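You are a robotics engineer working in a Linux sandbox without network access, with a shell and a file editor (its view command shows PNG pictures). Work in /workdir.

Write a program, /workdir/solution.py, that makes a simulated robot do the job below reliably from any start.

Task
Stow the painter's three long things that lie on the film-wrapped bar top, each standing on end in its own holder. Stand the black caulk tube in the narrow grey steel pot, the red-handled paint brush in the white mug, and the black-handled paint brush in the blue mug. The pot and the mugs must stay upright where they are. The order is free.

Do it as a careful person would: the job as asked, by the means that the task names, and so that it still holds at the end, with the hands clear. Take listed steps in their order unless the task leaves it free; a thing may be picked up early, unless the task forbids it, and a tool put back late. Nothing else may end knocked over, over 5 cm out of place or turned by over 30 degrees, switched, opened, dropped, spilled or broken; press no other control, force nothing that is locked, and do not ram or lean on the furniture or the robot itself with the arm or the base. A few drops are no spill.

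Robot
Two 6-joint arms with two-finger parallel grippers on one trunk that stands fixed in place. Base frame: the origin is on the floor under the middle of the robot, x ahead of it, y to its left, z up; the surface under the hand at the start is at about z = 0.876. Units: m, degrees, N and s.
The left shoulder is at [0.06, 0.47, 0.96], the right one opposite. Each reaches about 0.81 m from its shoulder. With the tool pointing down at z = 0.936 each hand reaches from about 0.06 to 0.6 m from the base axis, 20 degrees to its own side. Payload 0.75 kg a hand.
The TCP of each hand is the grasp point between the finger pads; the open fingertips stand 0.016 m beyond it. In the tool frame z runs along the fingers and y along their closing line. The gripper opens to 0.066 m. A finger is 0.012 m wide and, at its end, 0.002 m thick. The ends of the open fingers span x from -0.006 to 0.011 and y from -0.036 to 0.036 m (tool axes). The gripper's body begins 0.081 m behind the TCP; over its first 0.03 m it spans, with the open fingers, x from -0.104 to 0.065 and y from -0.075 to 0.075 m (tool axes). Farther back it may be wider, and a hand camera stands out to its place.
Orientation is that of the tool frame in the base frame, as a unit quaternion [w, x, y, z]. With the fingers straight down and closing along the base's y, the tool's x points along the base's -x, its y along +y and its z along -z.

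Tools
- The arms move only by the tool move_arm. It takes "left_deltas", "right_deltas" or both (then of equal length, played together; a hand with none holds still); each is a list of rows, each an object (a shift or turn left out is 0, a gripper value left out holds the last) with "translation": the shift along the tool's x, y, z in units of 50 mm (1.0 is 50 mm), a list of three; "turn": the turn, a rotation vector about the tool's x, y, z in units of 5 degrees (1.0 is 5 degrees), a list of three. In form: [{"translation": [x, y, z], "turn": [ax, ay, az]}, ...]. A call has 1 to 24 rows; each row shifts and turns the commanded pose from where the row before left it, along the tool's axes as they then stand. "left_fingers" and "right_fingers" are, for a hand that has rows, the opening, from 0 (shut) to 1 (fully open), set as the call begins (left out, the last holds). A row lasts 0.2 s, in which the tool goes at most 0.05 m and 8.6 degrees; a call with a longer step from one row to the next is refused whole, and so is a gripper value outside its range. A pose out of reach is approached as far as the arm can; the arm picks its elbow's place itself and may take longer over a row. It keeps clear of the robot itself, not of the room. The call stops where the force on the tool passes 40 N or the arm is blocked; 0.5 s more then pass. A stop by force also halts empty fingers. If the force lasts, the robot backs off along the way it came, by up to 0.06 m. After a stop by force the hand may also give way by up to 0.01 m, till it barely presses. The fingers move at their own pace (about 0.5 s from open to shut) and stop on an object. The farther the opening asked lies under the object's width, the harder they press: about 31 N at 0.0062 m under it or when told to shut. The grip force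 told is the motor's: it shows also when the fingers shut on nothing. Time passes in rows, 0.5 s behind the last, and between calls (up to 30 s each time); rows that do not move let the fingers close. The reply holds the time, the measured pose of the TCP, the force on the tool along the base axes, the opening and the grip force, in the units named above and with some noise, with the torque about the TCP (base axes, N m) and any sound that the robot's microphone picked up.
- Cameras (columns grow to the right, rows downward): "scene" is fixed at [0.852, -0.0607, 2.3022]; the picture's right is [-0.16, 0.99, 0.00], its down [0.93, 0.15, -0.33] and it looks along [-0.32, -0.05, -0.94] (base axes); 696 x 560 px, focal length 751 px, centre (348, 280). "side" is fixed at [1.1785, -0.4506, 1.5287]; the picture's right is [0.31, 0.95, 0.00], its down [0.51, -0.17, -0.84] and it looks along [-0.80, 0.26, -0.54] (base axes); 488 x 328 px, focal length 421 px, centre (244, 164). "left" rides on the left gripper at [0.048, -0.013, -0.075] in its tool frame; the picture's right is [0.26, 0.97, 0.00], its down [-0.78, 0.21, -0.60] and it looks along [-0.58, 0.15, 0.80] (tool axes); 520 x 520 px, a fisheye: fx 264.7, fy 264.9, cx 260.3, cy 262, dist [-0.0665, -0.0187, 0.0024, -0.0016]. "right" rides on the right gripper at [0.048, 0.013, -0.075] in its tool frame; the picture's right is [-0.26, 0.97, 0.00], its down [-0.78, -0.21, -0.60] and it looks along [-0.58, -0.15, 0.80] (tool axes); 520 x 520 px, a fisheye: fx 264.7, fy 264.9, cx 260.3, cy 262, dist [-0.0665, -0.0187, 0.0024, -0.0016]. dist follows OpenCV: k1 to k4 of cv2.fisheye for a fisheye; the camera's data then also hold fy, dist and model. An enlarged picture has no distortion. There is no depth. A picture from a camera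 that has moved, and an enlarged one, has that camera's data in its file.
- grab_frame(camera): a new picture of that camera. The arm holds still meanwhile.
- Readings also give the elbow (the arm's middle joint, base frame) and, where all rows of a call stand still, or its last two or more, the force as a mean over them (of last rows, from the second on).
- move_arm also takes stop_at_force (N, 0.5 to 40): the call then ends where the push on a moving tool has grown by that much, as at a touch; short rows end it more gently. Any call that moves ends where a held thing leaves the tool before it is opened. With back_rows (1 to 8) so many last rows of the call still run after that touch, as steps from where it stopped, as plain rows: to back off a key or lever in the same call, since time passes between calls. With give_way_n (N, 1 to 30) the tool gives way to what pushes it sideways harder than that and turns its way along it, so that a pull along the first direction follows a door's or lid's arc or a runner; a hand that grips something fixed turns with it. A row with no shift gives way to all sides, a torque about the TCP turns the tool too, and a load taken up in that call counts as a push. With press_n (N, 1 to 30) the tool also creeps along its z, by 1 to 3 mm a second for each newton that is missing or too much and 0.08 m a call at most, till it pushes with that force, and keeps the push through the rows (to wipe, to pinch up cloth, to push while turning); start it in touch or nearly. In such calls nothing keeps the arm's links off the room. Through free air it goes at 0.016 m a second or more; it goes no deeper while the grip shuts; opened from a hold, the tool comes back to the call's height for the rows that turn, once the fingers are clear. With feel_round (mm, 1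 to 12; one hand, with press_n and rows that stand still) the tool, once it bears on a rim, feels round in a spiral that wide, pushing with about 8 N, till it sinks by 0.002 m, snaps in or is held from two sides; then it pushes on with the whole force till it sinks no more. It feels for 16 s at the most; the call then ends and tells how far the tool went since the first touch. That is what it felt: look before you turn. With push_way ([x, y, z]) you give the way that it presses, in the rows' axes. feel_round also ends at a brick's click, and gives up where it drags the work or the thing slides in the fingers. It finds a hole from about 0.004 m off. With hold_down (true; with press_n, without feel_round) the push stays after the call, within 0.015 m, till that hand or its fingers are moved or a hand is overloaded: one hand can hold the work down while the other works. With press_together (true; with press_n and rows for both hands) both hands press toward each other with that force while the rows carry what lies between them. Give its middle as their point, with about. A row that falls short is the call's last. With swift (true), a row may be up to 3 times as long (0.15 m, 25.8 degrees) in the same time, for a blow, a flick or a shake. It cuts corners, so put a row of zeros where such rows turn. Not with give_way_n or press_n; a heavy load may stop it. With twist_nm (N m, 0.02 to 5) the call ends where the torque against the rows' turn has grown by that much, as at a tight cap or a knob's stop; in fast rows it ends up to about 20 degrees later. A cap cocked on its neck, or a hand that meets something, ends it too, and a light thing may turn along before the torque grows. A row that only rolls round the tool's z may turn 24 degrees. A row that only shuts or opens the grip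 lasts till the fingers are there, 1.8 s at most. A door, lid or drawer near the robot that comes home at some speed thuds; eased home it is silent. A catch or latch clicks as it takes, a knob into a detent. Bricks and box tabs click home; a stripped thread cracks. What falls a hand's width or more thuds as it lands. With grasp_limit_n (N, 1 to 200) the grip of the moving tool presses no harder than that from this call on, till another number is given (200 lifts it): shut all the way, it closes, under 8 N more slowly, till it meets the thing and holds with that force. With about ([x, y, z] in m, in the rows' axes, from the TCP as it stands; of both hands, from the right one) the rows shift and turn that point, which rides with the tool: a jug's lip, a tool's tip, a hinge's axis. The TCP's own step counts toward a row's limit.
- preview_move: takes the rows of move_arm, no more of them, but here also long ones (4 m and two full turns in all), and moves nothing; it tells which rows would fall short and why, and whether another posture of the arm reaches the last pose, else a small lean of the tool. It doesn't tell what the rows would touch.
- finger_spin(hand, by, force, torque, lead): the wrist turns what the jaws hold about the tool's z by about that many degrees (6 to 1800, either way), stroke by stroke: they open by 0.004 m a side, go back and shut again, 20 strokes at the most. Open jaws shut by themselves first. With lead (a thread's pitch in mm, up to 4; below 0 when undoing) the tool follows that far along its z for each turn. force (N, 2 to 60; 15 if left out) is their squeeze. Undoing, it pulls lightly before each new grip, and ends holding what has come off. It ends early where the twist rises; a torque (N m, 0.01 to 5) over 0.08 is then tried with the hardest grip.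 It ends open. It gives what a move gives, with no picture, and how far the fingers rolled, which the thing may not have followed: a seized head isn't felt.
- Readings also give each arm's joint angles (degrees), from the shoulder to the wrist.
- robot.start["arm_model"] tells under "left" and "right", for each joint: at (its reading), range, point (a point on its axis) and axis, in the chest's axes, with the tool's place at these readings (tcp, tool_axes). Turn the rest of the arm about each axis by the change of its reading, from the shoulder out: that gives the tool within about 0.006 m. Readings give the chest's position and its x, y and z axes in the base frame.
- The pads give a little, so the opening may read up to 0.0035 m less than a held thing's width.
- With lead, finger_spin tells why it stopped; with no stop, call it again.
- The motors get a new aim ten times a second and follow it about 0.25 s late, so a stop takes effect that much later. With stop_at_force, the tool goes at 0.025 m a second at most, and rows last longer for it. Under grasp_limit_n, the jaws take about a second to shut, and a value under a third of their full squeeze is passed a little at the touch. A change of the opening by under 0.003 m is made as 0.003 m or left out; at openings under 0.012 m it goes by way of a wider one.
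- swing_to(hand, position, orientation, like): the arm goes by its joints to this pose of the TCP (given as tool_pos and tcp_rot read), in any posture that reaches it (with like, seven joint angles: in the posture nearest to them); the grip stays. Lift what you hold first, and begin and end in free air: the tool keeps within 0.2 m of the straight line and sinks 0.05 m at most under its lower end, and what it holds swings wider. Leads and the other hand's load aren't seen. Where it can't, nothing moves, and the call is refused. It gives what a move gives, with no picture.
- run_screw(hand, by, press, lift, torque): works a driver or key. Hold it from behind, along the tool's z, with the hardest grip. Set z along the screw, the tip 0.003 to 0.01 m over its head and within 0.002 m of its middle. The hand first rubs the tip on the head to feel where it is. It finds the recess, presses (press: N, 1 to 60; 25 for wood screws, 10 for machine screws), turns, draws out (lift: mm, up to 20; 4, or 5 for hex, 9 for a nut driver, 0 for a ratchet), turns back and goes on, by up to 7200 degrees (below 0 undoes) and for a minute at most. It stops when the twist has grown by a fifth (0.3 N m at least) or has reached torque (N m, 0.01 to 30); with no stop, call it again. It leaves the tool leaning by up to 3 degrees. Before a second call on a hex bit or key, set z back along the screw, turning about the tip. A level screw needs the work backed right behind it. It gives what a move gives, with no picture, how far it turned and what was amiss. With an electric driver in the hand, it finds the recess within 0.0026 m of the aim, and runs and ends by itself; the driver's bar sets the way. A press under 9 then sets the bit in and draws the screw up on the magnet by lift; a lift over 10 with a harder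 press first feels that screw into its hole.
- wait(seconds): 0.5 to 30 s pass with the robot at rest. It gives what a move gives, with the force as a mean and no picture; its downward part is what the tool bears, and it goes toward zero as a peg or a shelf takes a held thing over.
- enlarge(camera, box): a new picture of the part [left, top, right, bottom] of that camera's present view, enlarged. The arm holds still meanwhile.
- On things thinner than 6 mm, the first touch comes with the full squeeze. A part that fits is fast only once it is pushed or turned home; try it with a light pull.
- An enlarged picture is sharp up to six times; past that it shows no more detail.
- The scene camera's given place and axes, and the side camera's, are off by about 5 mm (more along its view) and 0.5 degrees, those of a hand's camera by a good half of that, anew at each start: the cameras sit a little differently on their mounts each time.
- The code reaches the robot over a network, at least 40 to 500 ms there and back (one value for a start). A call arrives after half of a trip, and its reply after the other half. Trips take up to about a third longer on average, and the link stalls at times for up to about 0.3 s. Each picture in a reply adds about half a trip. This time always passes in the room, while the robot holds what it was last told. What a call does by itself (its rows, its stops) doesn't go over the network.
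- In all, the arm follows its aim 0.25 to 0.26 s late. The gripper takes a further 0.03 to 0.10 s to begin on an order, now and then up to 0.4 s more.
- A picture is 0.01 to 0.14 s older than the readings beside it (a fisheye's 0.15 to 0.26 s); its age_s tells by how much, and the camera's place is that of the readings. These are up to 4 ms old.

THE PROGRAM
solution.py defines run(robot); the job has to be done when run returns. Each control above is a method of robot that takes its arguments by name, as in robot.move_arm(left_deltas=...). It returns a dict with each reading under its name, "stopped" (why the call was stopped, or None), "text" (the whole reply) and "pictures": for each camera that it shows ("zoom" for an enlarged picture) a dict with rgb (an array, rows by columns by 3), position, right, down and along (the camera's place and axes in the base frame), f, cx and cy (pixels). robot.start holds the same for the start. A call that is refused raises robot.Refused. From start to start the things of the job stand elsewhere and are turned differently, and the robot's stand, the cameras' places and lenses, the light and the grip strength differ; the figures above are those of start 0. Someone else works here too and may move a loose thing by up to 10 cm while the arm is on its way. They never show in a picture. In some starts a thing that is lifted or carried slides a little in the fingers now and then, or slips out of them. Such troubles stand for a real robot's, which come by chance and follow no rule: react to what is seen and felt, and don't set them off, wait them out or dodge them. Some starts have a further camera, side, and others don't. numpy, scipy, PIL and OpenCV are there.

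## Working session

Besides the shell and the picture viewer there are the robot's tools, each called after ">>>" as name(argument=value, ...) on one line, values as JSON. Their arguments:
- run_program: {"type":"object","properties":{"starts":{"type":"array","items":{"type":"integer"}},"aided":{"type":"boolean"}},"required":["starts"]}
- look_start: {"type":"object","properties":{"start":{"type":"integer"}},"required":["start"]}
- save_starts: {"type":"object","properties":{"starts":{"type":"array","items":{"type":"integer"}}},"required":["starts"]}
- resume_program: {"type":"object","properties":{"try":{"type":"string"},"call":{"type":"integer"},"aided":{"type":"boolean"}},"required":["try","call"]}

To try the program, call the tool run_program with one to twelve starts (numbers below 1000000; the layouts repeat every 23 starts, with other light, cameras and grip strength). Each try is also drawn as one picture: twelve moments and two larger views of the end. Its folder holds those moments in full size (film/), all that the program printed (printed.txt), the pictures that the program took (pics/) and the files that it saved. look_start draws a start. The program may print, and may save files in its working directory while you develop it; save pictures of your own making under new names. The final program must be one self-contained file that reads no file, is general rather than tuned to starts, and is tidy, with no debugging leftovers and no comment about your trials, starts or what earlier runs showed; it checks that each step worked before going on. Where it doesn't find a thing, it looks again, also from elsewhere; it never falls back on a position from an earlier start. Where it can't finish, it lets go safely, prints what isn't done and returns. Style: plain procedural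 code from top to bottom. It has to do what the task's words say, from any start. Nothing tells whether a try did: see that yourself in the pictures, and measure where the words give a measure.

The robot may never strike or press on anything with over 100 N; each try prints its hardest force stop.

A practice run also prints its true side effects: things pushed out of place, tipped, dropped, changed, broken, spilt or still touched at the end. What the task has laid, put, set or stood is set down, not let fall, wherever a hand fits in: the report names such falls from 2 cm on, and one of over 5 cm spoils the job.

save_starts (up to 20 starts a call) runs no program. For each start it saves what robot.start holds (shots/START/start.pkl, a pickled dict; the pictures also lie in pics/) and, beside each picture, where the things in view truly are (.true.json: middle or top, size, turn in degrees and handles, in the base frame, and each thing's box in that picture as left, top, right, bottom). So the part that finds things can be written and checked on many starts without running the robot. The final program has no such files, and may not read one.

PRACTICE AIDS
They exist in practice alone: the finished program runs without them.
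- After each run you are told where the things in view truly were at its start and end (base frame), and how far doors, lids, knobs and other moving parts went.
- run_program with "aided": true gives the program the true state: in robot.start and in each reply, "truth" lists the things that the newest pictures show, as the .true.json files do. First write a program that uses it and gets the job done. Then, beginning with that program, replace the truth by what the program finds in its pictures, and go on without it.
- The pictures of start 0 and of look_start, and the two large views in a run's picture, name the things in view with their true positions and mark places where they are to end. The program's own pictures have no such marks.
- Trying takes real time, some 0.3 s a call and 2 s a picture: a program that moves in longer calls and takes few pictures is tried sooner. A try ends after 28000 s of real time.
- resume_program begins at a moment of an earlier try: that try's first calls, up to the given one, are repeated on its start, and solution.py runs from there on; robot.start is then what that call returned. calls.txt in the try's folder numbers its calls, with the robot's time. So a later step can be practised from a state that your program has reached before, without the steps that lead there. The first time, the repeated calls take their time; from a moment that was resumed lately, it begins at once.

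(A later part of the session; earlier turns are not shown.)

```bash
cd /workdir/work; sed -n 420,900p main.py
```

```text
        score *= 0.85 if share is None else 0.5 + 0.5 * min(share / 0.7, 1)
    if kind == 'black':
        score *= 1 - (colour_share(view, place(pose, np.outer(np.linspace(0.02, 0.12, 10), EZ)), 'red') or 0)
    return score


def fit(views, kind, guess, freedom, spans, judge=likeness):
    """Pull a pose onto the pictures' edges. freedom: how far it may shift and turn along its own axes."""
    def moved(x):
        x = x * freedom
        return guess @ shift(x[:3]) @ turn(x[3:], KEY[kind] * EZ)

    def misfit(x):
        pose = moved(x)
        at = np.vstack([project(view, place(pose, edge['points'])) for view, edge in zip(views, edges)])
        return ((at - found) * normals).sum(-1) / np.hypot(1.0, span * scale / 4)

    x = np.zeros(6)
    for span in spans:
        edges = [trace(view, kind, moved(x), span) for view in views]
        found, normals, scale, strength = (np.concatenate([edge[key] for edge in edges])
                                           for key in ('found', 'normals', 'scale', 'strength'))
        for _ in range(3):
            r = misfit(x)
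            J = np.stack([(misfit(x + 1e-3 * e) - r) / 1e-3 for e in np.eye(6)], -1)
            weight = strength ** 2 / (1 + r * r)
            x = x - np.linalg.solve(J.T * weight @ J + np.eye(6), J.T @ (weight * r) + x)
    return np.mean([judge(view, kind, moved(x)) for view in views]), moved(x)


def slide(view, kind, centre, half, poses, count, cell=0.004):
    """Slide the poses over a level window about centre. Returns the best places as (score, pose)."""
    n, pad, eye = np.ceil(np.array(half) / cell).astype(int), int(0.2 / cell), view['position']
    gx, gy = np.meshgrid(*[np.arange(-k - pad, k + pad + 1) * cell for k in n], indexing='ij')
    pixels = project(view, centre + np.stack([gx, gy, 0 * gx], -1))
    blur = 0.35 * cell * view['f'] / np.linalg.norm(centre - eye)
    plan = sample(cv2.GaussianBlur(view['features'], (0, 0), blur), pixels)
    plan[sample(view['clear'], pixels) < 0.99] = np.nan

    def onto_plan(X):
        return (eye + (X - eye) * (centre[2] - eye[2]) / np.minimum(X[:, 2:] - eye[2], -0.01) - centre)[:, :2] / cell

    def window(at):
        i, j = np.clip(np.rint(at).astype(int) + pad, 0, 2 * pad)
        return plan[i:i + 2 * n[0] + 1, j:j + 2 * n[1] + 1]

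    scores = []
    for pose in poses:
        _, at, normals, steps = drawn(view, kind, pose, onto_plan)
        contrast = np.array([(window(a - 0.9 * d) - window(a + 0.9 * d)) @ step
                             for a, d, step in zip(at, normals, steps.astype(np.float32))])
        seen = np.maximum(np.isfinite(contrast).sum(0), 0.6 * len(at))
        scores.append(np.nansum(np.clip(contrast, -0.5, 1), 0) / seen)
    scores, found = np.array(scores), []
    for _ in range(count):
        k, i, j = np.unravel_index(scores.argmax(), scores.shape)
        found.append((scores[k, i, j], shift([(i - n[0]) * cell, (j - n[1]) * cell, 0]) @ poses[k]))
        scores[:, max(i - 3, 0):i + 4, max(j - 3, 0):j + 4] = -1
    return found


def best_fit(views, kind, guesses, freedom, spans=COARSE, judge=likeness):
    fits = [fit(views, kind, guess, np.array(freedom), spans, judge) for guess in guesses]
    return max(fits, key=lambda result: result[0])


def find_lying(view, kind, centre, half, angles, leeway):
    """A lying thing within a window; a brush may lie flat or on its edge. leeway: how well its height is known."""
    fits = []
    for roll, count in ((0, 8),) if kind == 'tube' else ((0, 8), (np.pi / 2, 4)):
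        poses = [posed(kind, centre, heading(a)) @ turn(roll * EZ) for a in angles]
        guesses = [pose for _, pose in slide(view, kind, centre, half, poses, count)]
        shifts = (0.02, leeway, 0.02) if roll else (leeway, 0.02, 0.02)
        fits.append(best_fit([view], kind, guesses, (*shifts, 0.09, 0.09, 8 * leeway)))
    return max(fits, key=lambda result: result[0])


def find_upright(view, kind, centres, half, leeway):
    """An upright thing whose key point lies within a window about one of the centres."""
    found = [hit for centre in centres
             for hit in slide(view, kind, centre, (half, half), [posed(kind, centre, EZ, EX)], 2, 0.003)]
    guesses = [pose for _, pose in sorted(found, key=lambda hit: -hit[0])[:5]]
    freedom = (0.02, 0.02, leeway, 5 * leeway, 5 * leeway, 0)
    score, pose = best_fit([view], kind, guesses, freedom)
    rim = key_point(kind, pose)
    tilted = [turn(tilt * heading(a), rim) @ posed(kind, rim, EZ, EX)
              for tilt in np.arange(0.06, 18 * leeway, 0.06) for a in np.arange(0, 6.2, 0.06 / tilt)]
    fits = [fit([view], kind, guess, np.array(freedom), COARSE[1:]) for guess in [pose] + tilted]
    # A hidden edge counts like a chance one here, so that a tilt gains nothing by hiding a faint edge.
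    return max(fits, key=lambda result: (result[0] - 0.2) * trace(view, kind, result[1], 0.002)['usable'].mean())


def with_handle(view, kind, pose):
    """A mug's pose, spun so that x points at its handle. A handle not seen is taken to be behind the mug."""
    view = hiding_thing(view, kind, pose)
    bow = np.array([[0.052 + 0.015 * np.cos(a), 0, 0.05 + 0.027 * np.sin(a)] for a in np.linspace(-2, 2, 15)])
    spun = [pose @ turn(a * EZ) for a in np.radians(np.arange(0, 360, 6))]
    shares = np.array([colour_share(view, place(p, bow), 'blue' if kind == 'blue' else 'pale') or 0 for p in spun])
    shares = sum(np.roll(shares, k) for k in (-1, 0, 1)) / 3
    behind = [p[:3, 0] @ unit(p[:3, 3] - view['position']) for p in spun]
    return spun[np.argmax(shares if shares.max() > 0.35 else behind)]


def find_ring(view, poses):
    """Of these poses of the tube next to the camera, the one whose ring covers the yellow best: score and pose."""
    bow = RADIUS['tube'] * np.array([heading(a) for a in np.linspace(-0.8, 0.8, 13)])
    yellow = [np.nansum(has_colour(view, carried(poses, bow + (RING + z) * EZ), 'yellow'), -1) / len(bow)
              for z in (-0.0024, 0.0024, -0.0041, 0.0041, -0.007, 0.007)]
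    scores = (yellow[0] + yellow[1] - sum(yellow[2:]) / 2) / 2
    return scores.max(), poses[scores.argmax()]


def find_foot(view, pose):
    """Swing the tube about its ring till its foot lies on a thin bright line: score and pose."""
    swings = np.radians([(a, b, 0) for a in np.arange(-3, 3.1, 0.25) for b in np.arange(-18, 18, 0.08)])
    poses = pose @ shift(RING * EZ) @ frame(Rotation.from_rotvec(swings).as_matrix()) @ shift(-RING * EZ)
    bow = arc(place(inv(pose), view['position']), 0, RADIUS['tube'], True, (0, 0), None, 25)[0][0]
    line, inside, outside = (sample(view['features'], project(view, carried(poses, bow + z * EZ)))
                             for z in (0.005, 0.017, -0.007))
    ridge = (line - np.maximum(inside, outside))[..., 0].clip(0, 0.25).mean(-1) / 0.25
    return ridge.max(), poses[ridge.argmax()]


def find_standing(view, kind, pose, face):
    """A thing that leans on the rim of its holder, which stands at pose. face: where its x pointed when let go."""
    holder, guesses = HOME[kind], []
    reach, leans = (0.003, [2]) if kind == 'tube' else (BORE[holder] - 0.008, np.arange(6, 56, 7))
    for a, lean in itertools.product(np.radians(np.arange(0, 360, 20)), np.radians(leans)):
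        axis = np.cos(lean) * EZ + np.sin(lean) * heading(a)
        inside = min((LENGTH[holder] - FLOOR[holder]) / np.cos(lean), 2 * reach / np.sin(lean))
        key = LENGTH[holder] * EZ + reach * heading(a) + (KEY[kind] - inside) * axis
        guesses += [pose @ posed(kind, key, axis, toward) for toward in (face, heading(a))]
    mouth = place(pose, BORE[holder] * CIRCLE + LENGTH[holder] * EZ)
    clear = hiding_thing(view, holder, pose)['clear'] + view['clear'] - hiding(view, mouth, 0)['clear']
    return best_fit([dict(view, clear=clear)], kind, guesses, (0.005, 0.005, 0.004, 0.05, 0.05, 0.3))


def find_broom(view):
    """The broom whose handle leans in over the far edge of the bar."""
    guesses = []
    for y in (-0.4, 0, 0.4):
        centre = np.array([0.68, y, TOP + 0.1])
        poses = [posed('broom', centre, unit(heading(a) - 1.15 * EZ)) for a in np.radians(np.arange(-90, 91, 5))]
        guesses += [pose for _, pose in slide(view, 'broom', centre, (0.2, 0.2), poses, 2)]
    return best_fit([view], 'broom', guesses, (0.015, 0.015, 0.015, 0.1, 0.1, 0))


# ---------------------------------------------------------------- the arms

def shoulder(hand):
    return np.array([0.06, -0.47 * SIDE[hand], 0.96])


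def forward(hand, q):
    """The tool's poses and the elbow's places for an array of joint angles."""
    base = spin(EZ, SIDE[hand] * q[..., 0])
    elbow = shoulder(hand) + UPPER_ARM * (base @ spin(EY, q[..., 1] + ELBOW_OFFSET))[..., 2]
    fore = base @ spin(EY, q[..., 1] + q[..., 2])
    R = fore @ spin(EZ, SIDE[hand] * q[..., 3]) @ spin(EY, q[..., 4]) @ spin(EZ, SIDE[hand] * q[..., 5])
    return frame(R, elbow + FOREARM * fore[..., 2] + WRIST * R[..., 2]), elbow


def inverse(hand, T):
    """The joint angles for an array of tool poses. A pose out of reach gives a straight elbow."""
    w = T[..., :3, 3] - WRIST * T[..., :3, 2] - shoulder(hand)
    d = np.clip(np.linalg.norm(w, axis=-1), 0.05, UPPER_ARM + FOREARM - 1e-6)
    swing, pitch = np.arctan2(w[..., 1], w[..., 0]), np.arctan2(np.hypot(w[..., 0], w[..., 1]), w[..., 2])
    upper = pitch - np.arccos((UPPER_ARM ** 2 + d * d - FOREARM ** 2) / (2 * UPPER_ARM * d)) - ELBOW_OFFSET
    fore = pitch + np.arccos((FOREARM ** 2 + d * d - UPPER_ARM ** 2) / (2 * FOREARM * d))
    M = np.swapaxes(spin(EZ, swing) @ spin(EY, fore), -1, -2) @ T[..., :3, :3]
    return np.stack([SIDE[hand] * swing, upper, fore - upper, SIDE[hand] * np.arctan2(M[..., 1, 2], M[..., 0, 2]),
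                     np.arccos(np.clip(M[..., 2, 2], -1, 1)), SIDE[hand] * np.arctan2(M[..., 2, 1], -M[..., 2, 0])], -1)


def slack(q):
    """How far each joint is from its limits. The wrist bends less with the gripper's motor on the inside."""
    room = np.minimum(q - LOW, HIGH - q)
    room[..., 4] = np.minimum(room[..., 4], HIGH[4] - 0.45 * np.maximum(-np.cos(q[..., 5]), 0) - q[..., 4])
    return room


def tool_pose(job, hand):
    w, x, y, z = job.now[hand + '_tcp_rot']
    return frame(Rotation.from_quat([x, y, z, w]).as_matrix(), job.now[hand + '_tool_pos'])


def held_pose(job, hand):
    return tool_pose(job, hand) @ inv(job.grip)


def wrist_point(job, hand):
    return place(tool_pose(job, hand), -WRIST * EZ)


def joint_angles(job, hand):
    return np.radians(np.delete(job.now[hand + '_joint angles'], 2))


def links(job, hand):
    """The arm as it stands, as cylinders: start, end, radius."""
    tool, elbow = forward(hand, joint_angles(job, hand))
    ends = [[0, 0, -WRIST], [0, 0, 0.02], [-0.115, 0, -0.1], [0.07, 0, -0.1], [0, -0.08, -0.085], [0, 0.08, -0.085]]
    wrist, tip, motor, camera, *rail = place(tool, np.array(ends))
    return [(shoulder(hand), elbow, 0.05), (elbow, wrist, 0.045), (wrist, tip, 0.045), (motor, camera, 0.04),
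            (*rail, 0.035)]


# ---------------------------------------------------------------- planning

def obstacles(job, hand, but=()):
    """What the hand has to keep clear of, as cylinders: start, end, radius."""
    found = [(place(pose, x * EX + z0 * EZ), place(pose, x * EX + z1 * EZ), radius)
             for kind, pose in job.poses.items() if kind not in but for z0, z1, radius, x in BODY[kind]]
    for kind in job.missing & {'black', 'red'} & set(job.poses):
        if at_home(job, kind, job.poses[kind]):
            # Not having been seen, it may lean any way in its mug.
            rim = key_point(HOME[kind], job.poses[HOME[kind]])
            found.append((rim + 0.04 * EZ, rim + 0.13 * EZ, 0.08))
    for other in SIDE:
        found.append((shoulder(other) - 0.15 * EZ, shoulder(other) + 0.03 * EZ, 0.075))
        if other != hand:
            found += [(a, b, radius + 0.02) for a, b, radius in links(job, other)]
    return found


def load_balls(kind, grip):
    """Balls in the tool frame that cover a held thing."""
    return np.array([[*place(inv(grip), z * EZ), radius] for z0, z1, radius, _ in BODY[kind]
                     for z in np.linspace(z0 + radius / 2, z1 - radius / 2, int((z1 - z0) / 0.03) + 1)])


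def carried(tools, balls):
    return balls[:, :3] @ np.swapaxes(tools[..., :3, :3], -1, -2) + tools[..., None, :3, 3]


def clearance(centres, radii, cylinders):
    """The least gap between the balls and the cylinders."""
    least = np.full(centres.shape[:-1], 1.0)
    for a, b, radius in cylinders:
        d, length = centres - a, np.linalg.norm(b - a)
        along = d @ (b - a) / length
        out = np.sqrt(np.maximum(np.einsum('...i,...i', d, d) - along ** 2, 0)) - radius
        beyond = np.abs(along - length / 2) - length / 2
        gap = np.hypot(np.maximum(out, 0), np.maximum(beyond, 0)) + np.minimum(np.maximum(out, beyond), 0)
        least = np.minimum(least, gap)
    return (least - radii).min(-1)


def straying(job, centres, radii):
    """How far the balls reach into unknown room: past the outermost things on the bar, or behind the arms."""
    ys = [key_point(kind, pose)[1] for kind, pose in job.poses.items()] or [0]
    past = np.maximum(min(ys) - 0.04 - centres[..., 1], centres[..., 1] - max(ys) - 0.07) + radii
    return np.maximum(np.minimum(past, centres[..., 0] + radii - 0.45), radii - centres[..., 0]).clip(0).max(-1)


def hazard(job, hand, q, cylinders, load=None):
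    """For an array of postures: a cost for strain and closeness, the least gap and the least joint slack."""
    tools, elbow = forward(hand, q)
    balls = HAND if load is None else np.vstack([HAND, load])
    wrist = tools[..., :3, 3] - WRIST * tools[..., :3, 2]
    centres = np.concatenate([carried(tools, balls), np.stack([elbow, (elbow + wrist) / 2], -2)], -2)
    radii = np.append(balls[:, 3], (0.045, 0.04))
    gap = clearance(centres[..., :-2, :], radii[:-2], cylinders)
    gap = np.minimum(gap, clearance(centres[..., -1:, :], radii[-1:], cylinders))
    gap = np.minimum(gap, (centres[..., 2] - radii).min(-1) - TOP + 0.02 * (load is None))
    room = slack(q)
    strain = np.exp(-np.maximum(room / np.radians([5, 4, 6, 6, 7, 6]), -3)).sum(-1)
    strain += 0.4 * np.exp((np.radians(45) - q[..., 2]) / np.radians(14))
    cost = strain + 3 * np.exp(-np.maximum(gap, -0.04) / 0.013) + (straying(job, centres, radii) / 0.02) ** 2
    return cost, gap, room.min(-1)


def sequence_cost(job, hand, tools, cylinders):
    """The cost of sequences of tool poses (second last array axes) that straight moves will join."""
    q = inverse(hand, tools)
    cost, gap, room = hazard(job, hand, q, cylinders)
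    jump = np.abs(np.diff(q, axis=-2)).max((-1, -2))
    return np.where((room.min(-1) > 0) & (gap.min(-1) > 0) & (jump < 1), cost.mean(-1) + jump ** 2, np.inf)


def grip_for(kind, tilt):
    """The tool's pose in the thing's frame, with the fingers tilted toward its foot."""
    return frame(np.stack([EZ, EY, -EX], -1), GRIP_AT[kind] * EZ) @ turn(-tilt * EY) @ shift(-GRIP_DEPTH[kind] * EZ)


def raised(hand, tool, height):
    """The tool's pose that much higher, leaning away from the shoulder where the reach calls for it."""
    tool = shift(height * EZ) @ tool
    axis = unit(np.cross(tool[:3, 3] - shoulder(hand), EZ))
    leaning = np.array([turn(axis * lean, tool[:3, 3]) @ tool for lean in np.radians(np.arange(0, 36, 3))])
    return leaning[np.argmax(np.minimum(inverse(hand, leaning)[:, 2], np.radians(36)))]


def approach(hand, pose, grip, distance):
    """The tool's pose drawn back from the grip by this distance."""
    tool = pose @ grip @ shift(-distance * EZ)
    return tool if upright(pose) else raised(hand, tool, 0)


def pick_cost(job, hand, kind, pose, grip):
    tools = np.array([approach(hand, pose, grip, LOOK), approach(hand, pose, grip, LOOK / 2), pose @ grip])
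    leaned = np.linalg.norm(difference(approach(hand, pose, grip, 0), pose @ grip)[1])
    return sequence_cost(job, hand, tools, obstacles(job, hand, [kind])) + 8 * leaned


def seat_for(kind, azimuth, lean):
    """The thing's pose in its holder's frame: the hand comes from azimuth, and the thing leans toward it."""
    face = heading(azimuth)
    axis = np.cos(lean) * EZ + np.sin(lean) * face
    return posed(kind, FLOOR[HOME[kind]] * EZ - 0.044 * np.tan(lean) * face + KEY[kind] * axis, axis, face)


def peek(hand, kind):
    """The tool's step aside that lets its camera see the holder past a thick thing."""
    return shift(np.array([0, 0.065 * SIDE[hand], -0.02]) * (kind == 'tube'))


def best_seat(job, hand, kind, grip):
    """The cheapest way to stand a thing, gripped like this, in its holder.

    Returns the cost, the seat and the tool's pose from which to sight the holder.
    A brush is set down leaning, if possible away from the hand, so that it comes to rest on that side.
    """
    holder, base = HOME[kind], shift(job.poses[HOME[kind]][:3, 3])
    leans, swings = ((0,), (-16, 0, 16)) if kind == 'tube' else ((-11, 11), (0,))
    azimuth, lean, swing = np.radians(list(itertools.product(range(0, 360, 4), leans, swings))).T
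    seats = np.array([seat_for(kind, *way) for way in zip(azimuth, lean)])
    seated, hover = base @ seats @ grip, shift((LENGTH[holder] + HOVER) * EZ)
    sighting = hover @ base @ frame(spin(EZ, swing)) @ seats @ grip @ peek(hand, kind)
    tools = np.stack([sighting, hover @ seated, shift(0.06 * EZ) @ seated, seated, seated @ shift(-BACK_OFF * EZ)], 1)
    cost = sequence_cost(job, hand, tools, obstacles(job, hand, [kind, holder]))
    cost += 0.3 * (seated[:, 2, 2] > -0.05) + 2.5 * (lean > 0) + 0.25 * (swing != 0)
    # With the elbow nearly straight the arm moves in jerks, which the tube's close fit does not allow.
    cost += (kind == 'tube') * 2 * np.exp((45 - np.degrees(inverse(hand, tools[:, :2])[..., 2].min(-1))) / 7)
    return cost.min(), seats[cost.argmin()], sighting[cost.argmin()]


def best_grip(job, kind, pose):
    """The cheapest way to take a thing at pose to its holder, or else to take it at all. Ways tried before cost more.

    Returns the cost, the hand, the grip and the side of the thing that the hand comes from.
    """
    def option(hand, grip, extra):
        costs = [pick_cost(job, hand, kind, facing(kind, pose, face), grip) for face in faces]
        repeats = sum(hand == used and np.allclose(grip, tried) for used, tried in job.tried[kind])
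        return min(costs) + extra + 0.5 * repeats, hand, grip, faces[np.argmin(costs)]

    options, faces = [], CIRCLE if upright(pose) else [EZ]
    for hand, tilt in itertools.product(SIDE, TILTS):
        cost, _, grip, face = option(hand, grip_for(kind, np.radians(tilt)), ((tilt - 15) / 20) ** 2)
        if np.isfinite(cost):
            cost += min(best_seat(job, hand, kind, grip)[0], DETOUR)
        options.append((cost, hand, grip, face))
    if not upright(pose) and min(cost for cost, *_ in options) > DETOUR:
        for hand, tilt, at, way in itertools.product(SIDE, np.radians(TILTS), SPARE_AT[kind], (0, np.pi)):
            grip = shift(at * EZ) @ turn(way * EX) @ shift(-GRIP_AT[kind] * EZ) @ grip_for(kind, tilt)
            options.append(option(hand, grip, DETOUR + 20 * abs(at - GRIP_AT[kind])))
    return min(options, key=lambda option: option[0])


def free_spots(job, hand, kind):
    """Lying poses for a thing that are clear of the others and within the part of the bar known to be there."""
    known = cv2.convexHull(np.array(job.ground, np.float32))
    cylinders, balls = obstacles(job, hand, [kind]), load_balls(kind, np.eye(4))
    spots = np.array([posed(kind, np.array([x, y, level(kind, False)]), heading(a)) for x in np.arange(0.33, 0.7, 0.04)
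                      for y in np.arange(-0.48, 0.5, 0.04) for a in np.radians(np.arange(0, 360, 30))])
    spots = spots[clearance(carried(spots, balls), balls[:, 3], cylinders) > 0.015]
    return [spot for spot in spots if all(cv2.pointPolygonTest(known, end[:2].tolist(), True) > 0.01
                                          for end in place(spot, np.outer([0, 0.21], EZ)))]


def route(job, hand, goal):
    """Tool poses along a smooth curve of the joints that keeps clear of everything."""
    start, end = joint_angles(job, hand), inverse(hand, goal)
    cylinders, rng = obstacles(job, hand, [job.held]), np.random.default_rng(0)
    load = load_balls(job.held, job.grip) if job.held else None
    _, gaps, rooms = hazard(job, hand, np.array([start, end]), cylinders, load)
    least_gap, least_room = min(0.02, gaps.min() - 0.002), min(0, rooms[0])

    def curves(bends, count):
        t = (1 - np.cos(np.linspace(0, np.pi, count)[:, None])) / 2
        detour = sum(4 * t ** (k + 1) * (1 - t) ** (3 - k) * bends[:, None, k] for k in range(3))
        return start + t * (end - start) + detour

    def costs(bends):
        q = curves(bends, 30)
        tips = forward(hand, q)[0][..., :3, 3]
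        cost, gap, _ = hazard(job, hand, q, cylinders, load)
        cost = cost.mean(-1) + 0.3 * cost[:, 6:-6].max(-1) + 300 * (least_gap - gap.min(-1)).clip(0)
        cost += 1.2 * (np.diff(q, axis=1) ** 2).sum((1, 2)) + 2 * np.linalg.norm(np.diff(tips, axis=1), axis=-1).sum(-1)
        if load is not None:
            cost += (((tips[:, [0, -1], 0].min() - 0.02 - tips[..., 0]).clip(0) / 0.05) ** 2).mean(-1)
        return cost

    for width in (0.5, 1, 1.5):
        elite, spread = np.zeros((1, 3, 6)), width * np.tile([0.6, 0.6, 0.8, 1.0, 0.8, 1.0], (3, 1))
        for _ in range(10):
            bends = np.vstack([elite, elite.mean(0) + spread * rng.standard_normal((160, 3, 6))])
            elite = bends[np.argsort(costs(bends))[:16]]
            spread = 0.4 * spread + 0.6 * elite.std(0)
        q = curves(elite[:1], 300)[0]
        _, gap, room = hazard(job, hand, q, cylinders, load)
        if gap.min() > least_gap - 0.003 and room.min() > least_room - 0.03:
            return forward(hand, q)[0]
    raise Setback('no clear way for the %s arm' % hand)


# ---------------------------------------------------------------- moving

def follow(job, hand, poses, pace):
    """Move along poses that begin where the tool stands. Tells whether it went the whole way."""
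    steps = [difference(a, b) for a, b in zip(poses, poses[1:])]
    effort = np.cumsum([0] + [max(np.linalg.norm(d) / 0.025, np.linalg.norm(w) / 0.1) for d, w in steps]) / pace
    marks = np.searchsorted(effort, np.linspace(0, effort[-1], int(effort[-1]) + 2))
    steps = [difference(poses[a], poses[b]) for a, b in zip(marks, marks[1:])]
    rows = [{'translation': (d / 0.05).tolist(), 'turn': (np.degrees(w) / 5).tolist()} for d, w in steps] + [STILL]
    for first in range(0, len(rows), 24):
        job.now = job.robot.move_arm(**{hand + '_deltas': rows[first:first + 24]})
        if job.held and job.now[hand + '_width'] < 0.006:
            kind, job.held = job.held, None
            job.poses[kind] = held_pose(job, hand)
            job.missing.add(kind)
            raise Setback('the %s slipped out of the fingers' % NAME[kind])
        if job.now['stopped']:
            return False
    return True


def move(job, hand, goal, pace):
    """Move straight to goal."""
    start = tool_pose(job, hand)
    d, w = difference(start, goal)
    return follow(job, hand, [start @ shift(t * d) @ turn(t * w) for t in np.linspace(0, 1, 80)], pace)


def settle(job, hand, goal, tolerance, pace=0.5):
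    """Move straight to goal, and go on adding what the soft, sticking joints fall short by. Returns the rest."""
    added = np.zeros(3)
    for count in range(8):
        tool = tool_pose(job, hand)
        miss = (goal - tool)[:3, 3]
        added += miss * (count > 0)
        close = np.linalg.norm(miss * [1, 1, 0.5]) < tolerance
        if close and np.linalg.norm(difference(tool, goal)[1]) < 8 * tolerance or np.linalg.norm(added) > 0.045:
            break
        move(job, hand, goal, pace)
    return np.linalg.norm(miss)


def lift(job, hand):
    """Raise a held thing that is close to the bar, a little away from its neighbours. Tells whether it had to."""
    tool, load = tool_pose(job, hand), load_balls(job.held, job.grip)
    low = (carried(tool, load)[:, 2] - load[:, 3]).min() < TOP + 0.03
    if low:
        lifts = np.array([raised(hand, shift(aside * heading(a)) @ tool, 0.06)
                          for aside in (0, 0.015) for a in np.radians(np.arange(0, 360, 45))])
        costs = hazard(job, hand, inverse(hand, lifts), obstacles(job, hand, [job.held]), load)[0]
        settle(job, hand, lifts[costs.argmin()], 0.006, pace=0.4)
    return low


def travel(job, hand, goal):
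    """Go to goal by a clear way, and more slowly each time the arm is stopped."""
    for pace in (1, 0.6, 0.4, 0.3):
        if job.held:
            lift(job, hand)
        if follow(job, hand, route(job, hand, goal), pace):
            break
    if np.linalg.norm(difference(tool_pose(job, hand), goal)[0]) > 0.06 or settle(job, hand, goal, 0.006) > 0.025:
        raise Setback('the %s hand did not get where it should' % hand)


def creep(job, hand, goal, tolerance, tip=np.zeros(3), way=-1):
    """Go down (or up) to goal in short steps, keeping the tip, a point in the tool frame, plumb with its goal.

    Returns how far short it ends. It stops at a touch from below, and where the hand does not follow at all.
    """
    trail, idle, touch = 0, 0, False
    for _ in range(50):
        tool = tool_pose(job, hand)
        miss = place(goal, tip) - place(tool, tip)
```

```bash
cd /workdir/work; sed -n 900,1379p main.py
```

```text
        miss = place(goal, tip) - place(tool, tip)
        aside, short = np.linalg.norm(miss[:2]), way * miss[2]
        if aside < tolerance and short < 0.002 + min(trail, 0.03) / 5 or touch or trail > 0.06 or idle > 11:
            break
        step = np.clip(short + 0.002, 0, 4 * tolerance) * (aside < 1.5 * tolerance)
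        move(job, hand, shift(way * (step - short) * EZ) @ goal, 0.25)
        gone = way * (tool_pose(job, hand) - tool)[2, 3]
        trail, idle = max(trail + step - gone, 0), 0 if step else idle + 1
        touch = way < 0 and job.now[hand + '_force'][2] > TOUCH and gone < 0.002 + step / 2
    return short


def ease(job, hand, limit):
    """Raise the aim till the hand presses down with no more than limit, but not so far that it lifts."""
    height = tool_pose(job, hand)[2, 3]
    for _ in range(6):
        force = job.now[hand + '_force'][2]
        if force < limit or tool_pose(job, hand)[2, 3] > height + 0.001:
            break
        move(job, hand, shift(max((force - limit) / 2500, 0.003) * EZ) @ tool_pose(job, hand), 0.25)


def set_fingers(job, hand, opening):
    for _ in range(3):
        job.now = job.robot.move_arm(**{hand + '_deltas': [STILL] * 4, hand + '_fingers': opening})
        if not job.now['stopped']:
            break


def let_go(job, hand):
    """Open the fingers and draw them straight back, as far as the arm's joints allow."""
    job.held = None
    set_fingers(job, hand, 1)
    goals = np.array([tool_pose(job, hand) @ shift(-back * EZ) for back in np.linspace(BACK_OFF, 0.05, 7)])
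    settle(job, hand, goals[np.argmax(slack(inverse(hand, goals)).min(-1).clip(max=0))], 0.008, pace=0.4)


def park(job, hand):
    """Bring an empty hand back over the robot's own platform, out of the cameras' way."""
    if tool_pose(job, hand)[2, 3] < TOP + 0.07:
        let_go(job, hand)
    elif job.now[hand + '_width'] < 0.06:
        set_fingers(job, hand, 1)
    goal = frame(spin(EZ, SIDE[hand]) @ np.diag([-1, 1, -1]), (0.14, -0.2 * SIDE[hand], 1.1))
    if np.linalg.norm(difference(tool_pose(job, hand), goal)[0]) > 0.03:
        travel(job, hand, goal)


# ---------------------------------------------------------------- looking

def grab(job, camera):
    return prepare(job.robot.grab_frame(camera=camera)['pictures'][camera], job.gains.get(camera, 1))


def without_gripper(job, hand, view):
    finger = FINGER + job.now[hand + '_width'] / 2 * EY
    for corners in (finger, finger * [1, -1, 1], RAIL):
        view = hiding(view, place(tool_pose(job, hand), corners), 3)
    return view


def colour_gains(job, camera):
    """The gains that take out a camera's colour cast, judged at the start by the grey gripper or the bar's wood."""
    view = prepare(job.robot.start['pictures'][camera])
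    if camera in SIDE:
        rgb = view['rgb'][without_gripper(job, camera, view)['clear'] < view['clear']]
        colour, tint = rgb[rgb.mean(-1) < np.percentile(rgb.mean(-1), 60)].mean(0), GRIPPER_TINT
    else:
        bar = np.array([[[x, y, TOP] for x in np.arange(0.35, 0.62, 0.01) for y in np.arange(-0.3, 0.35, 0.01)]])
        colour, tint = np.median(sample(view['rgb'].astype(np.float32), project(view, bar))[0], 0), WOOD_TINT
    return tint * (colour.mean() / colour)


def hand_view(job, hand):
    """A picture from the hand's camera, less what the gripper itself covers."""
    return without_gripper(job, hand, grab(job, hand))


def close_view(job, hand, view, point, radius):
    """An enlarged part of the hand camera's view: what lies within radius of point."""
    half = radius * view['f'] / np.linalg.norm(point - view['position'])
    middle = np.clip(project(view, point), half, len(view['rgb']) - half)
    box = np.concatenate([middle - half, middle + half]).astype(int).tolist()
    picture = job.robot.enlarge(camera=hand, box=box)['pictures']['zoom']
    return without_gripper(job, hand, prepare(picture, job.gains[hand]))


def fixed_view(job, camera):
    """A picture from a fixed camera, less what the arms cover."""
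    view = grab(job, camera)
    if camera == 'scene':
        view['position'] = view['position'] + job.offset
    cube = np.array(list(itertools.product((-0.8, 0.8), repeat=3)))
    for a, b, radius in links(job, 'left') + links(job, 'right'):
        view = hiding(view, np.vstack([a + radius * cube, b + radius * cube]))
    return view


def search_near(view, kind, pose, half, leeway):
    """Look for a thing within half of where it was."""
    if kind in BORE:
        return find_upright(view, kind, [key_point(kind, pose)], half, leeway)
    if upright(pose):
        steps = np.linspace(-half, half, int(half / 0.005) + 1)
        guesses = [shift([x, y, z]) @ pose for x in steps for y in steps for z in (-leeway, 0, leeway)]
        return best_fit([view], kind, guesses, (0.01, 0.01, leeway, 4 * leeway, 4 * leeway, 0))
    angles = np.arctan2(pose[1, 2], pose[0, 2]) + np.radians(np.arange(-12, 13, 4))
    return find_lying(view, kind, key_point(kind, pose), (half, half), angles, leeway)


def search_bar(view, kind, standing=False):
    """Look for a thing anywhere on the bar."""
    if kind in BORE or standing:
        centres = [np.array([x, y, level(kind, True)])
                   for x in np.arange(0.3, 0.8, 0.14) for y in np.arange(-0.63, 0.64, 0.14)]
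        return find_upright(view, kind, centres, 0.07, 0.003)
    centre = np.array([0.52, 0, level(kind, False)])
    return find_lying(view, kind, centre, (0.28, 0.68), np.radians(np.arange(0, 360, 4)), 0.003)


def at_home(job, kind, pose):
    """Whether a thing at pose is upright and in or over its holder."""
    return (HOME.get(kind) in job.poses and upright(pose)
            and np.hypot(*(pose - job.poses[HOME[kind]])[:2, 3]) < RADIUS[HOME[kind]] + 0.015)


def taken(job, kind, pose):
    """Whether this is a holder at a place where another one is known to stand."""
    return kind in BORE and any(np.hypot(*(pose - job.poses[other])[:2, 3]) < 0.06
                                for other in set(BORE) - job.missing)


def survey(job, view, kinds=KINDS):
    """Bring the places of these things up to date, and note which are missing. Tells whether one has moved."""
    def note(kind, pose):
        job.poses[kind] = with_handle(view, kind, pose) if kind in ('blue', 'white') else pose
        job.missing.discard(kind)
        job.ground += [point[:2] for point in place(pose, np.outer([0, 0.21 * (kind in HOME)], EZ))]
        return hiding_thing(view, kind, pose)

    before = dict(job.poses)
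    kinds = [kind for kind in KINDS if kind in kinds and kind != job.held
             and not any(kind in (thing, HOME[thing]) for thing in job.stowed)]
    for kind in set(KINDS) - set(kinds) - job.missing:
        view = hiding_thing(view, kind, job.poses[kind])
    for kind in kinds:
        if kind not in job.missing and trace(view, kind, before[kind], 0.002)['usable'].mean() > 0.65:
            rise = level(kind, upright(before[kind])) - key_point(kind, before[kind])[2]
            score, pose = search_near(view, kind, shift(rise * EZ) @ before[kind], 0.02, 0.003)
            if score > SURE:
                view = note(kind, pose)
            else:
                job.missing.add(kind)
    for kind, standing in [(kind, False) for kind in kinds] + [('tube', True)]:
        if kind in kinds and kind in job.missing:
            score, pose = search_bar(view, kind, standing)
            if score > SURE and not at_home(job, kind, pose) and not taken(job, kind, pose):
                view = note(kind, pose)
    if 'broom' not in job.poses:
        score, pose = find_broom(view)
        if score > SURE:
            job.poses['broom'] = pose
    return any(np.linalg.norm((before[kind] - job.poses[kind])[:3, 3]) > 0.02 for kind in before)


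def find_things(job):
    """Survey the bar with both arms out of the way, and look from elsewhere for whatever is missing."""
    for hand in SIDE:
        park(job, hand)
    view = fixed_view(job, 'scene')
    for kind in list(job.stowed):
        if search_bar(view, kind)[0] > SURE + 0.08:
            job.stowed.remove(kind)
            job.missing |= {kind, HOME[kind]}
    survey(job, view)
    for kind in HOME:
        if kind in job.missing and kind in job.poses and upright(job.poses[kind]):
            look_into(job, kind)
    if job.missing and 'side' in job.robot.start['pictures']:
        survey(job, fixed_view(job, 'side'), job.missing)
    for hand, aside in itertools.product(SIDE, (0.12, 0.32)):
        if job.missing:
            outward = turn(np.radians(-50) * EY) @ frame(np.diag([1, -1, -1]))
            travel(job, hand, shift([0.4, -aside * SIDE[hand], 1.2]) @ outward)
            survey(job, hand_view(job, hand), job.missing)
            park(job, hand)


def find_again(job, hand, kind, spots):
    """Look for a thing about where it was, from one tool pose after the other. Returns the picture and its pose."""
    for spot in spots:
        settle(job, hand, spot, 0.006)
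        view = hand_view(job, hand)
        rest = hiding_thing(view, job.held, held_pose(job, hand)) if job.held else view
        score, pose = search_near(rest, kind, job.poses[kind], 0.06, 0.012)
        if score > 0.35:
            return view, pose
    job.missing.add(kind)
    survey(job, rest, [kind])
    raise Setback('the %s is not where it was' % NAME[kind])


def correct_scene(job, kind, pose):
    """The hand's camera has found a thing at pose: shift the scene camera's findings part of the way toward it."""
    job.errors[kind] = job.offset + (key_point(kind, pose) - key_point(kind, job.poses[kind])) * [1, 1, 0]
    change = np.clip(sum(job.errors.values()) / (len(job.errors) + 1), -0.015, 0.015) - job.offset
    job.offset = job.offset + change
    job.poses = {other: shift(change) @ job.poses[other] for other in job.poses}


def see_held(job, hand, view):
    """Measure the grip as it is now: the thing may have slid or swung in the fingers. Tells whether it was seen."""
    kind, tool = job.held, tool_pose(job, hand)
    if kind == 'tube':
        swung = np.array([inv(grip_for(kind, tilt)) for tilt in np.radians(np.arange(-25, 41))])
        slid = (swung[:, None] @ shift(np.outer(np.arange(-0.06, 0.03, 0.0007), EZ))).reshape(-1, 4, 4)
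        rings = [find_ring(view, tool @ shift(depth * EZ) @ slid) for depth in (-0.01, 0, 0.01, 0.02)]
        nearest = min((pose for _, pose in rings), key=lambda pose: np.linalg.norm((pose - held_pose(job, hand))[:, 3]))
        close = close_view(job, hand, view, nearest[:3, 3], 0.07)
        feet = [find_foot(close, pose) for score, pose in rings if score > 0.4]
        guesses = [pose for score, pose in feet if score > 0.4]
        seen = bool(guesses)
        if seen:
            freedom = (0.003, 0.003, 0.003, 0.02, 0.02, 0)
            _, pose = best_fit([view, close], kind, guesses, freedom, FINE[1:] * 2, edge_match)
    else:
        guesses = [tool @ inv(grip_for(kind, tilt)) @ shift(slid * EZ) for tilt in np.radians(np.arange(-25, 36, 5))
                   for slid in np.arange(-0.03, 0.035, 0.01)]
        score, pose = best_fit([view], kind, guesses, (0.004, 0.003, 0.008, 0.03, 0.08, 0.05), judge=edge_match)
        seen = score > 0.45
    if seen:
        job.poses[kind], job.grip = pose, inv(pose) @ tool
    return seen


def in_place(view, kind, pose, stretch, tolerance):
    """Whether the edges along this stretch of a thing lie where the pose puts them."""
    edge = trace(view, kind, pose, 0.004)
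    part = (edge['points'][:, 2] > stretch[0]) & (edge['points'][:, 2] < stretch[1]) & (edge['strength'] > 0.5)
    return part.sum() > 4 and np.median(np.abs(edge['offset'] / edge['scale'])[part]) < tolerance


def sighted(job, hand):
    """Where the hand's camera should now see the holder that it sighted last.

    A holder seems to lean by as much as the hand's attitude is off its reading, and so seems to drift as it moves.
    """
    pose, wrist = job.sight
    return shift(np.cross(wrist_point(job, hand) - wrist, np.cross(EZ, pose[:3, 2]))) @ pose


def holder_view(job, hand, view, pose):
    """An enlarged picture of the held thing's holder at pose: all of it, and less what that thing covers."""
    holder = HOME[job.held]
    close = close_view(job, hand, view, key_point(holder, pose) - 0.015 * EZ, RADIUS[holder] + 0.03)
    return close, hiding_thing(close, job.held, held_pose(job, hand))


def see_standing(job, hand, kind, pose):
    """Look whether a thing stands in its holder, which is about at pose. If so, note it as stowed."""
    holder, view = HOME[kind], hand_view(job, hand)
    _, pose = search_near(hiding_thing(view, kind, job.poses[kind]), holder, pose, 0.025, 0.012)
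    score, thing = find_standing(view, kind, pose, unit(view['position'] - pose[:3, 3]) @ pose[:3, :3])
    seat = inv(pose) @ thing
    if score > 0.4 and seat[2, 3] < 0.025 and seat[2, 2] > np.cos(np.radians(40)):
        job.poses[kind] = shift(job.poses[holder][:3, 3]) @ seat
        job.missing -= {kind, holder}
        job.stowed.append(kind)


def look_into(job, kind):
    """Look with a hand's camera, from up to two sides, whether a thing that went missing stands in its holder."""
    holder, grip = job.poses[HOME[kind]], grip_for(kind, np.radians(15))
    job.poses[kind] = shift(holder[:3, 3]) @ seat_for(kind, 0, 0)
    spots = np.array([job.poses[kind] @ turn(a * EZ) @ grip @ shift(-0.13 * EZ)
                      for a in np.radians(np.arange(0, 360, 10))])
    for _ in range(2):
        costs = {hand: hazard(job, hand, inverse(hand, spots), obstacles(job, hand))[0] for hand in SIDE}
        hand = min(SIDE, key=lambda hand: costs[hand].min())
        if kind in job.missing and costs[hand].min() < 3:
            spot = spots[costs[hand].argmin()]
            travel(job, hand, spot)
            see_standing(job, hand, kind, holder)
            park(job, hand)
            spots = spots[spots[:, :3, 2] @ spot[:3, 2] < 0.7]


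# ---------------------------------------------------------------- the steps

def tip_over(job, hand, kind):
    """Roll a brush that stands on its edge so far that it falls flat when the fingers open."""
    tool = tool_pose(job, hand)
    below = tool[:3, 3] * [1, 1, 0] + TOP * EZ
    goals = np.array([shift(0.008 * EZ) @ turn(roll * job.poses[kind][:3, 2], below) @ tool for roll in (-0.6, 0.6)])
    costs = hazard(job, hand, inverse(hand, goals), obstacles(job, hand, [kind]))[0]
    move(job, hand, goals[costs.argmin()], 0.5)
    let_go(job, hand)


def pick(job, hand, kind, grip, face):
    """Take a thing from the bar."""
    spot = approach(hand, facing(kind, job.poses[kind], face), grip, LOOK)
    travel(job, hand, spot)
    if survey(job, fixed_view(job, 'scene')):
        raise Setback('something on the bar was moved')
    pose = facing(kind, find_again(job, hand, kind, [spot])[1], face)
    for distance in (0.07, 0.05) if upright(pose) else (0.06, 0.032):
        settle(job, hand, approach(hand, pose, grip, distance), 0.003)
        view = hand_view(job, hand)
        _, seen = search_near(view, kind, pose, 0.015, 0.012)
        if edge_match(view, kind, seen) < 0.3 or np.linalg.norm(key_point(kind, seen) - key_point(kind, pose)) > 0.014:
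            raise Setback('the %s is not where it was' % NAME[kind])
        pose = facing(kind, seen, face)
    correct_scene(job, kind, pose)
    if slack(inverse(hand, pose @ grip)).min() < -0.07:
        raise Setback('the %s hand does not reach the %s' % (hand, NAME[kind]))
    if upright(pose):
        short = [settle(job, hand, approach(hand, pose, grip, distance), 0.003, 0.3) for distance in (0.025, 0)][-1]
    else:
        # A flat brush needs the fingertips right down on the film.
        deeper = 0.008 * (kind != 'tube')
        short = creep(job, hand, shift(-deeper * EZ) @ pose @ grip, 0.002) - deeper
        ease(job, hand, 10)
    if short > 0.01:
        raise Setback('the fingers do not get round the %s' % NAME[kind])
    set_fingers(job, hand, 0)
    width = job.now[hand + '_width']
    if kind != 'tube' and 0.008 < width < 0.018:
        tip_over(job, hand, kind)
        raise Setback('the %s stood on its edge' % NAME[kind])
    half = RADIUS[kind] if kind == 'tube' else np.interp(grip[2, 3], HANDLE[:, 2], HANDLE[:, 1])
    if abs(width - 2 * half + 0.001) > 0.007:
        raise Setback('the fingers missed the %s' % NAME[kind])
    job.held, job.grip = kind, grip


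def release(job, hand):
    """Ease the push on a thing that has been set down, and let go of it."""
    job.poses[job.held] = held_pose(job, hand)
    ease(job, hand, 3)
    let_go(job, hand)


def set_down(job, hand, tool):
    """Lower the held thing onto the bar, with the hand plumb with this pose and turned like it, and let go."""
    creep(job, hand, shift((TOP - tool[2, 3]) * EZ) @ tool, 0.003)
    job.missing.add(job.held)
    release(job, hand)


def carry(job, hand):
    """Bring the held thing upright over its holder, and sight that holder. Returns the seat."""
    kind, holder, tool = job.held, HOME[job.held], tool_pose(job, hand)
    if lift(job, hand) and kind == 'tube' and see_held(job, hand, hand_view(job, hand)) and job.grip[0, 3] > SHALLOW:
        set_down(job, hand, tool)
        raise Setback('the %s slid toward the fingertips' % NAME[kind])
    grip, job.poses[kind] = job.grip, held_pose(job, hand)
    survey(job, fixed_view(job, 'scene'))
    cost, seat, over = best_seat(job, hand, kind, grip)
    if not np.isfinite(cost):
        raise Setback('the %s hand does not reach the %s' % (hand, NAME[holder]))
    travel(job, hand, over)
    if not see_held(job, hand, hand_view(job, hand)):
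        raise Setback('the %s is not seen where the fingers should hold it' % NAME[kind])
    slid, swung = map(np.linalg.norm, difference(grip, job.grip))
    if slid > 0.012 or swung > np.radians(6):
        raise Setback('the %s moved in the fingers' % NAME[kind])
    if survey(job, fixed_view(job, 'scene')):
        raise Setback('something on the bar was moved')
    view, pose = find_again(job, hand, holder, [over @ shift(aside * SIDE[hand] * EY) for aside in (0, 0.03, 0.06)])
    error = (key_point(holder, pose) - key_point(holder, job.poses[holder])) * [1, 1, 0]
    if np.linalg.norm(error) > 0.012:
        settle(job, hand, shift(error) @ over, 0.005)
        view = hand_view(job, hand)
    score, pose = search_near(holder_view(job, hand, view, pose)[1], holder, pose, 0.015, 0.012)
    if score < 0.45:
        raise Setback('the %s is not seen clearly' % NAME[holder])
    job.sight = pose, wrist_point(job, hand)
    return seat


def insert(job, hand, seat):
    """Lower the held thing into its holder till it stands on the bottom, or take it out again."""
    def goal_for(gap):
        pose = sighted(job, hand)
        height = place(inv(pose) @ tool_pose(job, hand), tip)[2] - FLOOR[holder]
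        return shift((depth + gap - height) * EZ) @ pose @ shift(height * EZ) @ seat @ job.grip

    kind, holder, tip = job.held, HOME[job.held], inv(job.grip)[:3, 3]
    depth = LENGTH[holder] - FLOOR[holder]
    for gap, tolerance in STAGES[kind]:
        if creep(job, hand, goal_for(gap), tolerance, tip) > 0.01:
            break
        view, pose = hand_view(job, hand), sighted(job, hand)
        close, rest = holder_view(job, hand, view, pose)
        guesses = [pose] + [shift(0.009 * way) @ pose for way in CIRCLE[::2] if gap > 0]
        score, pose = best_fit([rest], holder, guesses, (0.004, 0.004, 0.002, 0.005, 0.005, 0), (0.008, 0.005) + FINE)
        steady = in_place(view, kind, held_pose(job, hand), (GRIP_AT[kind] - 0.02, 0.2), 0.7 * tolerance)
        if kind == 'tube' and gap > 0:
            steady &= in_place(close, kind, held_pose(job, hand), (-0.001, 0.011), tolerance + 0.0003)
        if score > 0.3 and steady:
            job.sight = pose, wrist_point(job, hand)
        elif gap > 0 or score < 0.2 and gap > -0.04:
            break
    else:
        # Aim well beyond the floor, so that it is the touch that ends the way down.
        if creep(job, hand, goal_for(-depth - 0.035), 0.003, tip) - 0.035 < 0.013:
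            return
    creep(job, hand, goal_for(HOVER), 0.003, tip, way=1)
    raise Setback('the %s did not go into the %s' % (NAME[kind], NAME[holder]))


def stand(job, hand):
    """Stand the held thing in its holder, and check that it stays there."""
    kind = job.held
    seat = carry(job, hand)
    try:
        insert(job, hand, seat)
        release(job, hand)
    except Setback:
        if job.held:
            raise
        let_go(job, hand)
    job.missing.add(kind)
    see_standing(job, hand, kind, sighted(job, hand))
    if kind in job.missing:
        raise Setback('the %s is not seen standing in the %s' % (NAME[kind], NAME[HOME[kind]]))


def lay_down(job, hand):
    """Lay the held thing on a free part of the bar, if possible where it can be taken to its holder from."""
    kind, options = job.held, []
    for spot in free_spots(job, hand, kind):
        cost = pick_cost(job, hand, kind, spot, job.grip)
        if np.isfinite(cost):
            options.append((cost, spot))
    options = sorted(options, key=lambda option: option[0])[:40]
    options = [(cost + min(best_grip(job, kind, spot)[0], 99), spot) for cost, spot in options]
    for _, spot in sorted(options, key=lambda option: option[0])[:4]:
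        try:
            travel(job, hand, raised(hand, spot @ job.grip, 0.05))
            settle(job, hand, shift(0.025 * EZ) @ spot @ job.grip, 0.004)
            break
        except Setback:
            if not job.held:
                raise
    set_down(job, hand, tool_pose(job, hand))


def run(robot):
    job = SimpleNamespace(robot=robot, now=robot.start, poses={}, missing=set(KINDS), ground=[], errors={},
                          offset=np.zeros(3), tried={kind: [] for kind in HOME}, held=None, grip=None, sight=None,
                          stowed=[])
    job.gains = {camera: colour_gains(job, camera) for camera in ('scene', *SIDE)}
    patience = 0
    for count in range(STEPS + 10):
        try:
            if job.held and patience > 0 and count < STEPS:
                patience -= 1
                stand(job, hand)
            elif job.held:
                lay_down(job, hand)
            else:
                find_things(job)
                left = [kind for kind in HOME if kind not in job.stowed and len(job.tried[kind]) < PICKS
                        and not job.missing & {kind, HOME[kind]}]
                if not left or count >= STEPS:
                    break
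                kind = min(left, key=lambda kind: len(job.tried[kind]) // 2)
                cost, hand, grip, face = best_grip(job, kind, job.poses[kind])
                job.tried[kind].append((hand, grip))
                patience = STANDS if cost < DETOUR else 0
                if not np.isfinite(cost):
                    raise Setback('neither hand can get at the %s' % NAME[kind])
                pick(job, hand, kind, grip, face)
        except (Setback, robot.Refused) as setback:
            print('Setback: %s.' % setback)
    for kind in HOME:
        done = 'Done' if kind in job.stowed else 'NOT done'
        print('%s: the %s in the %s.' % (done, NAME[kind], NAME[HOME[kind]]))
```

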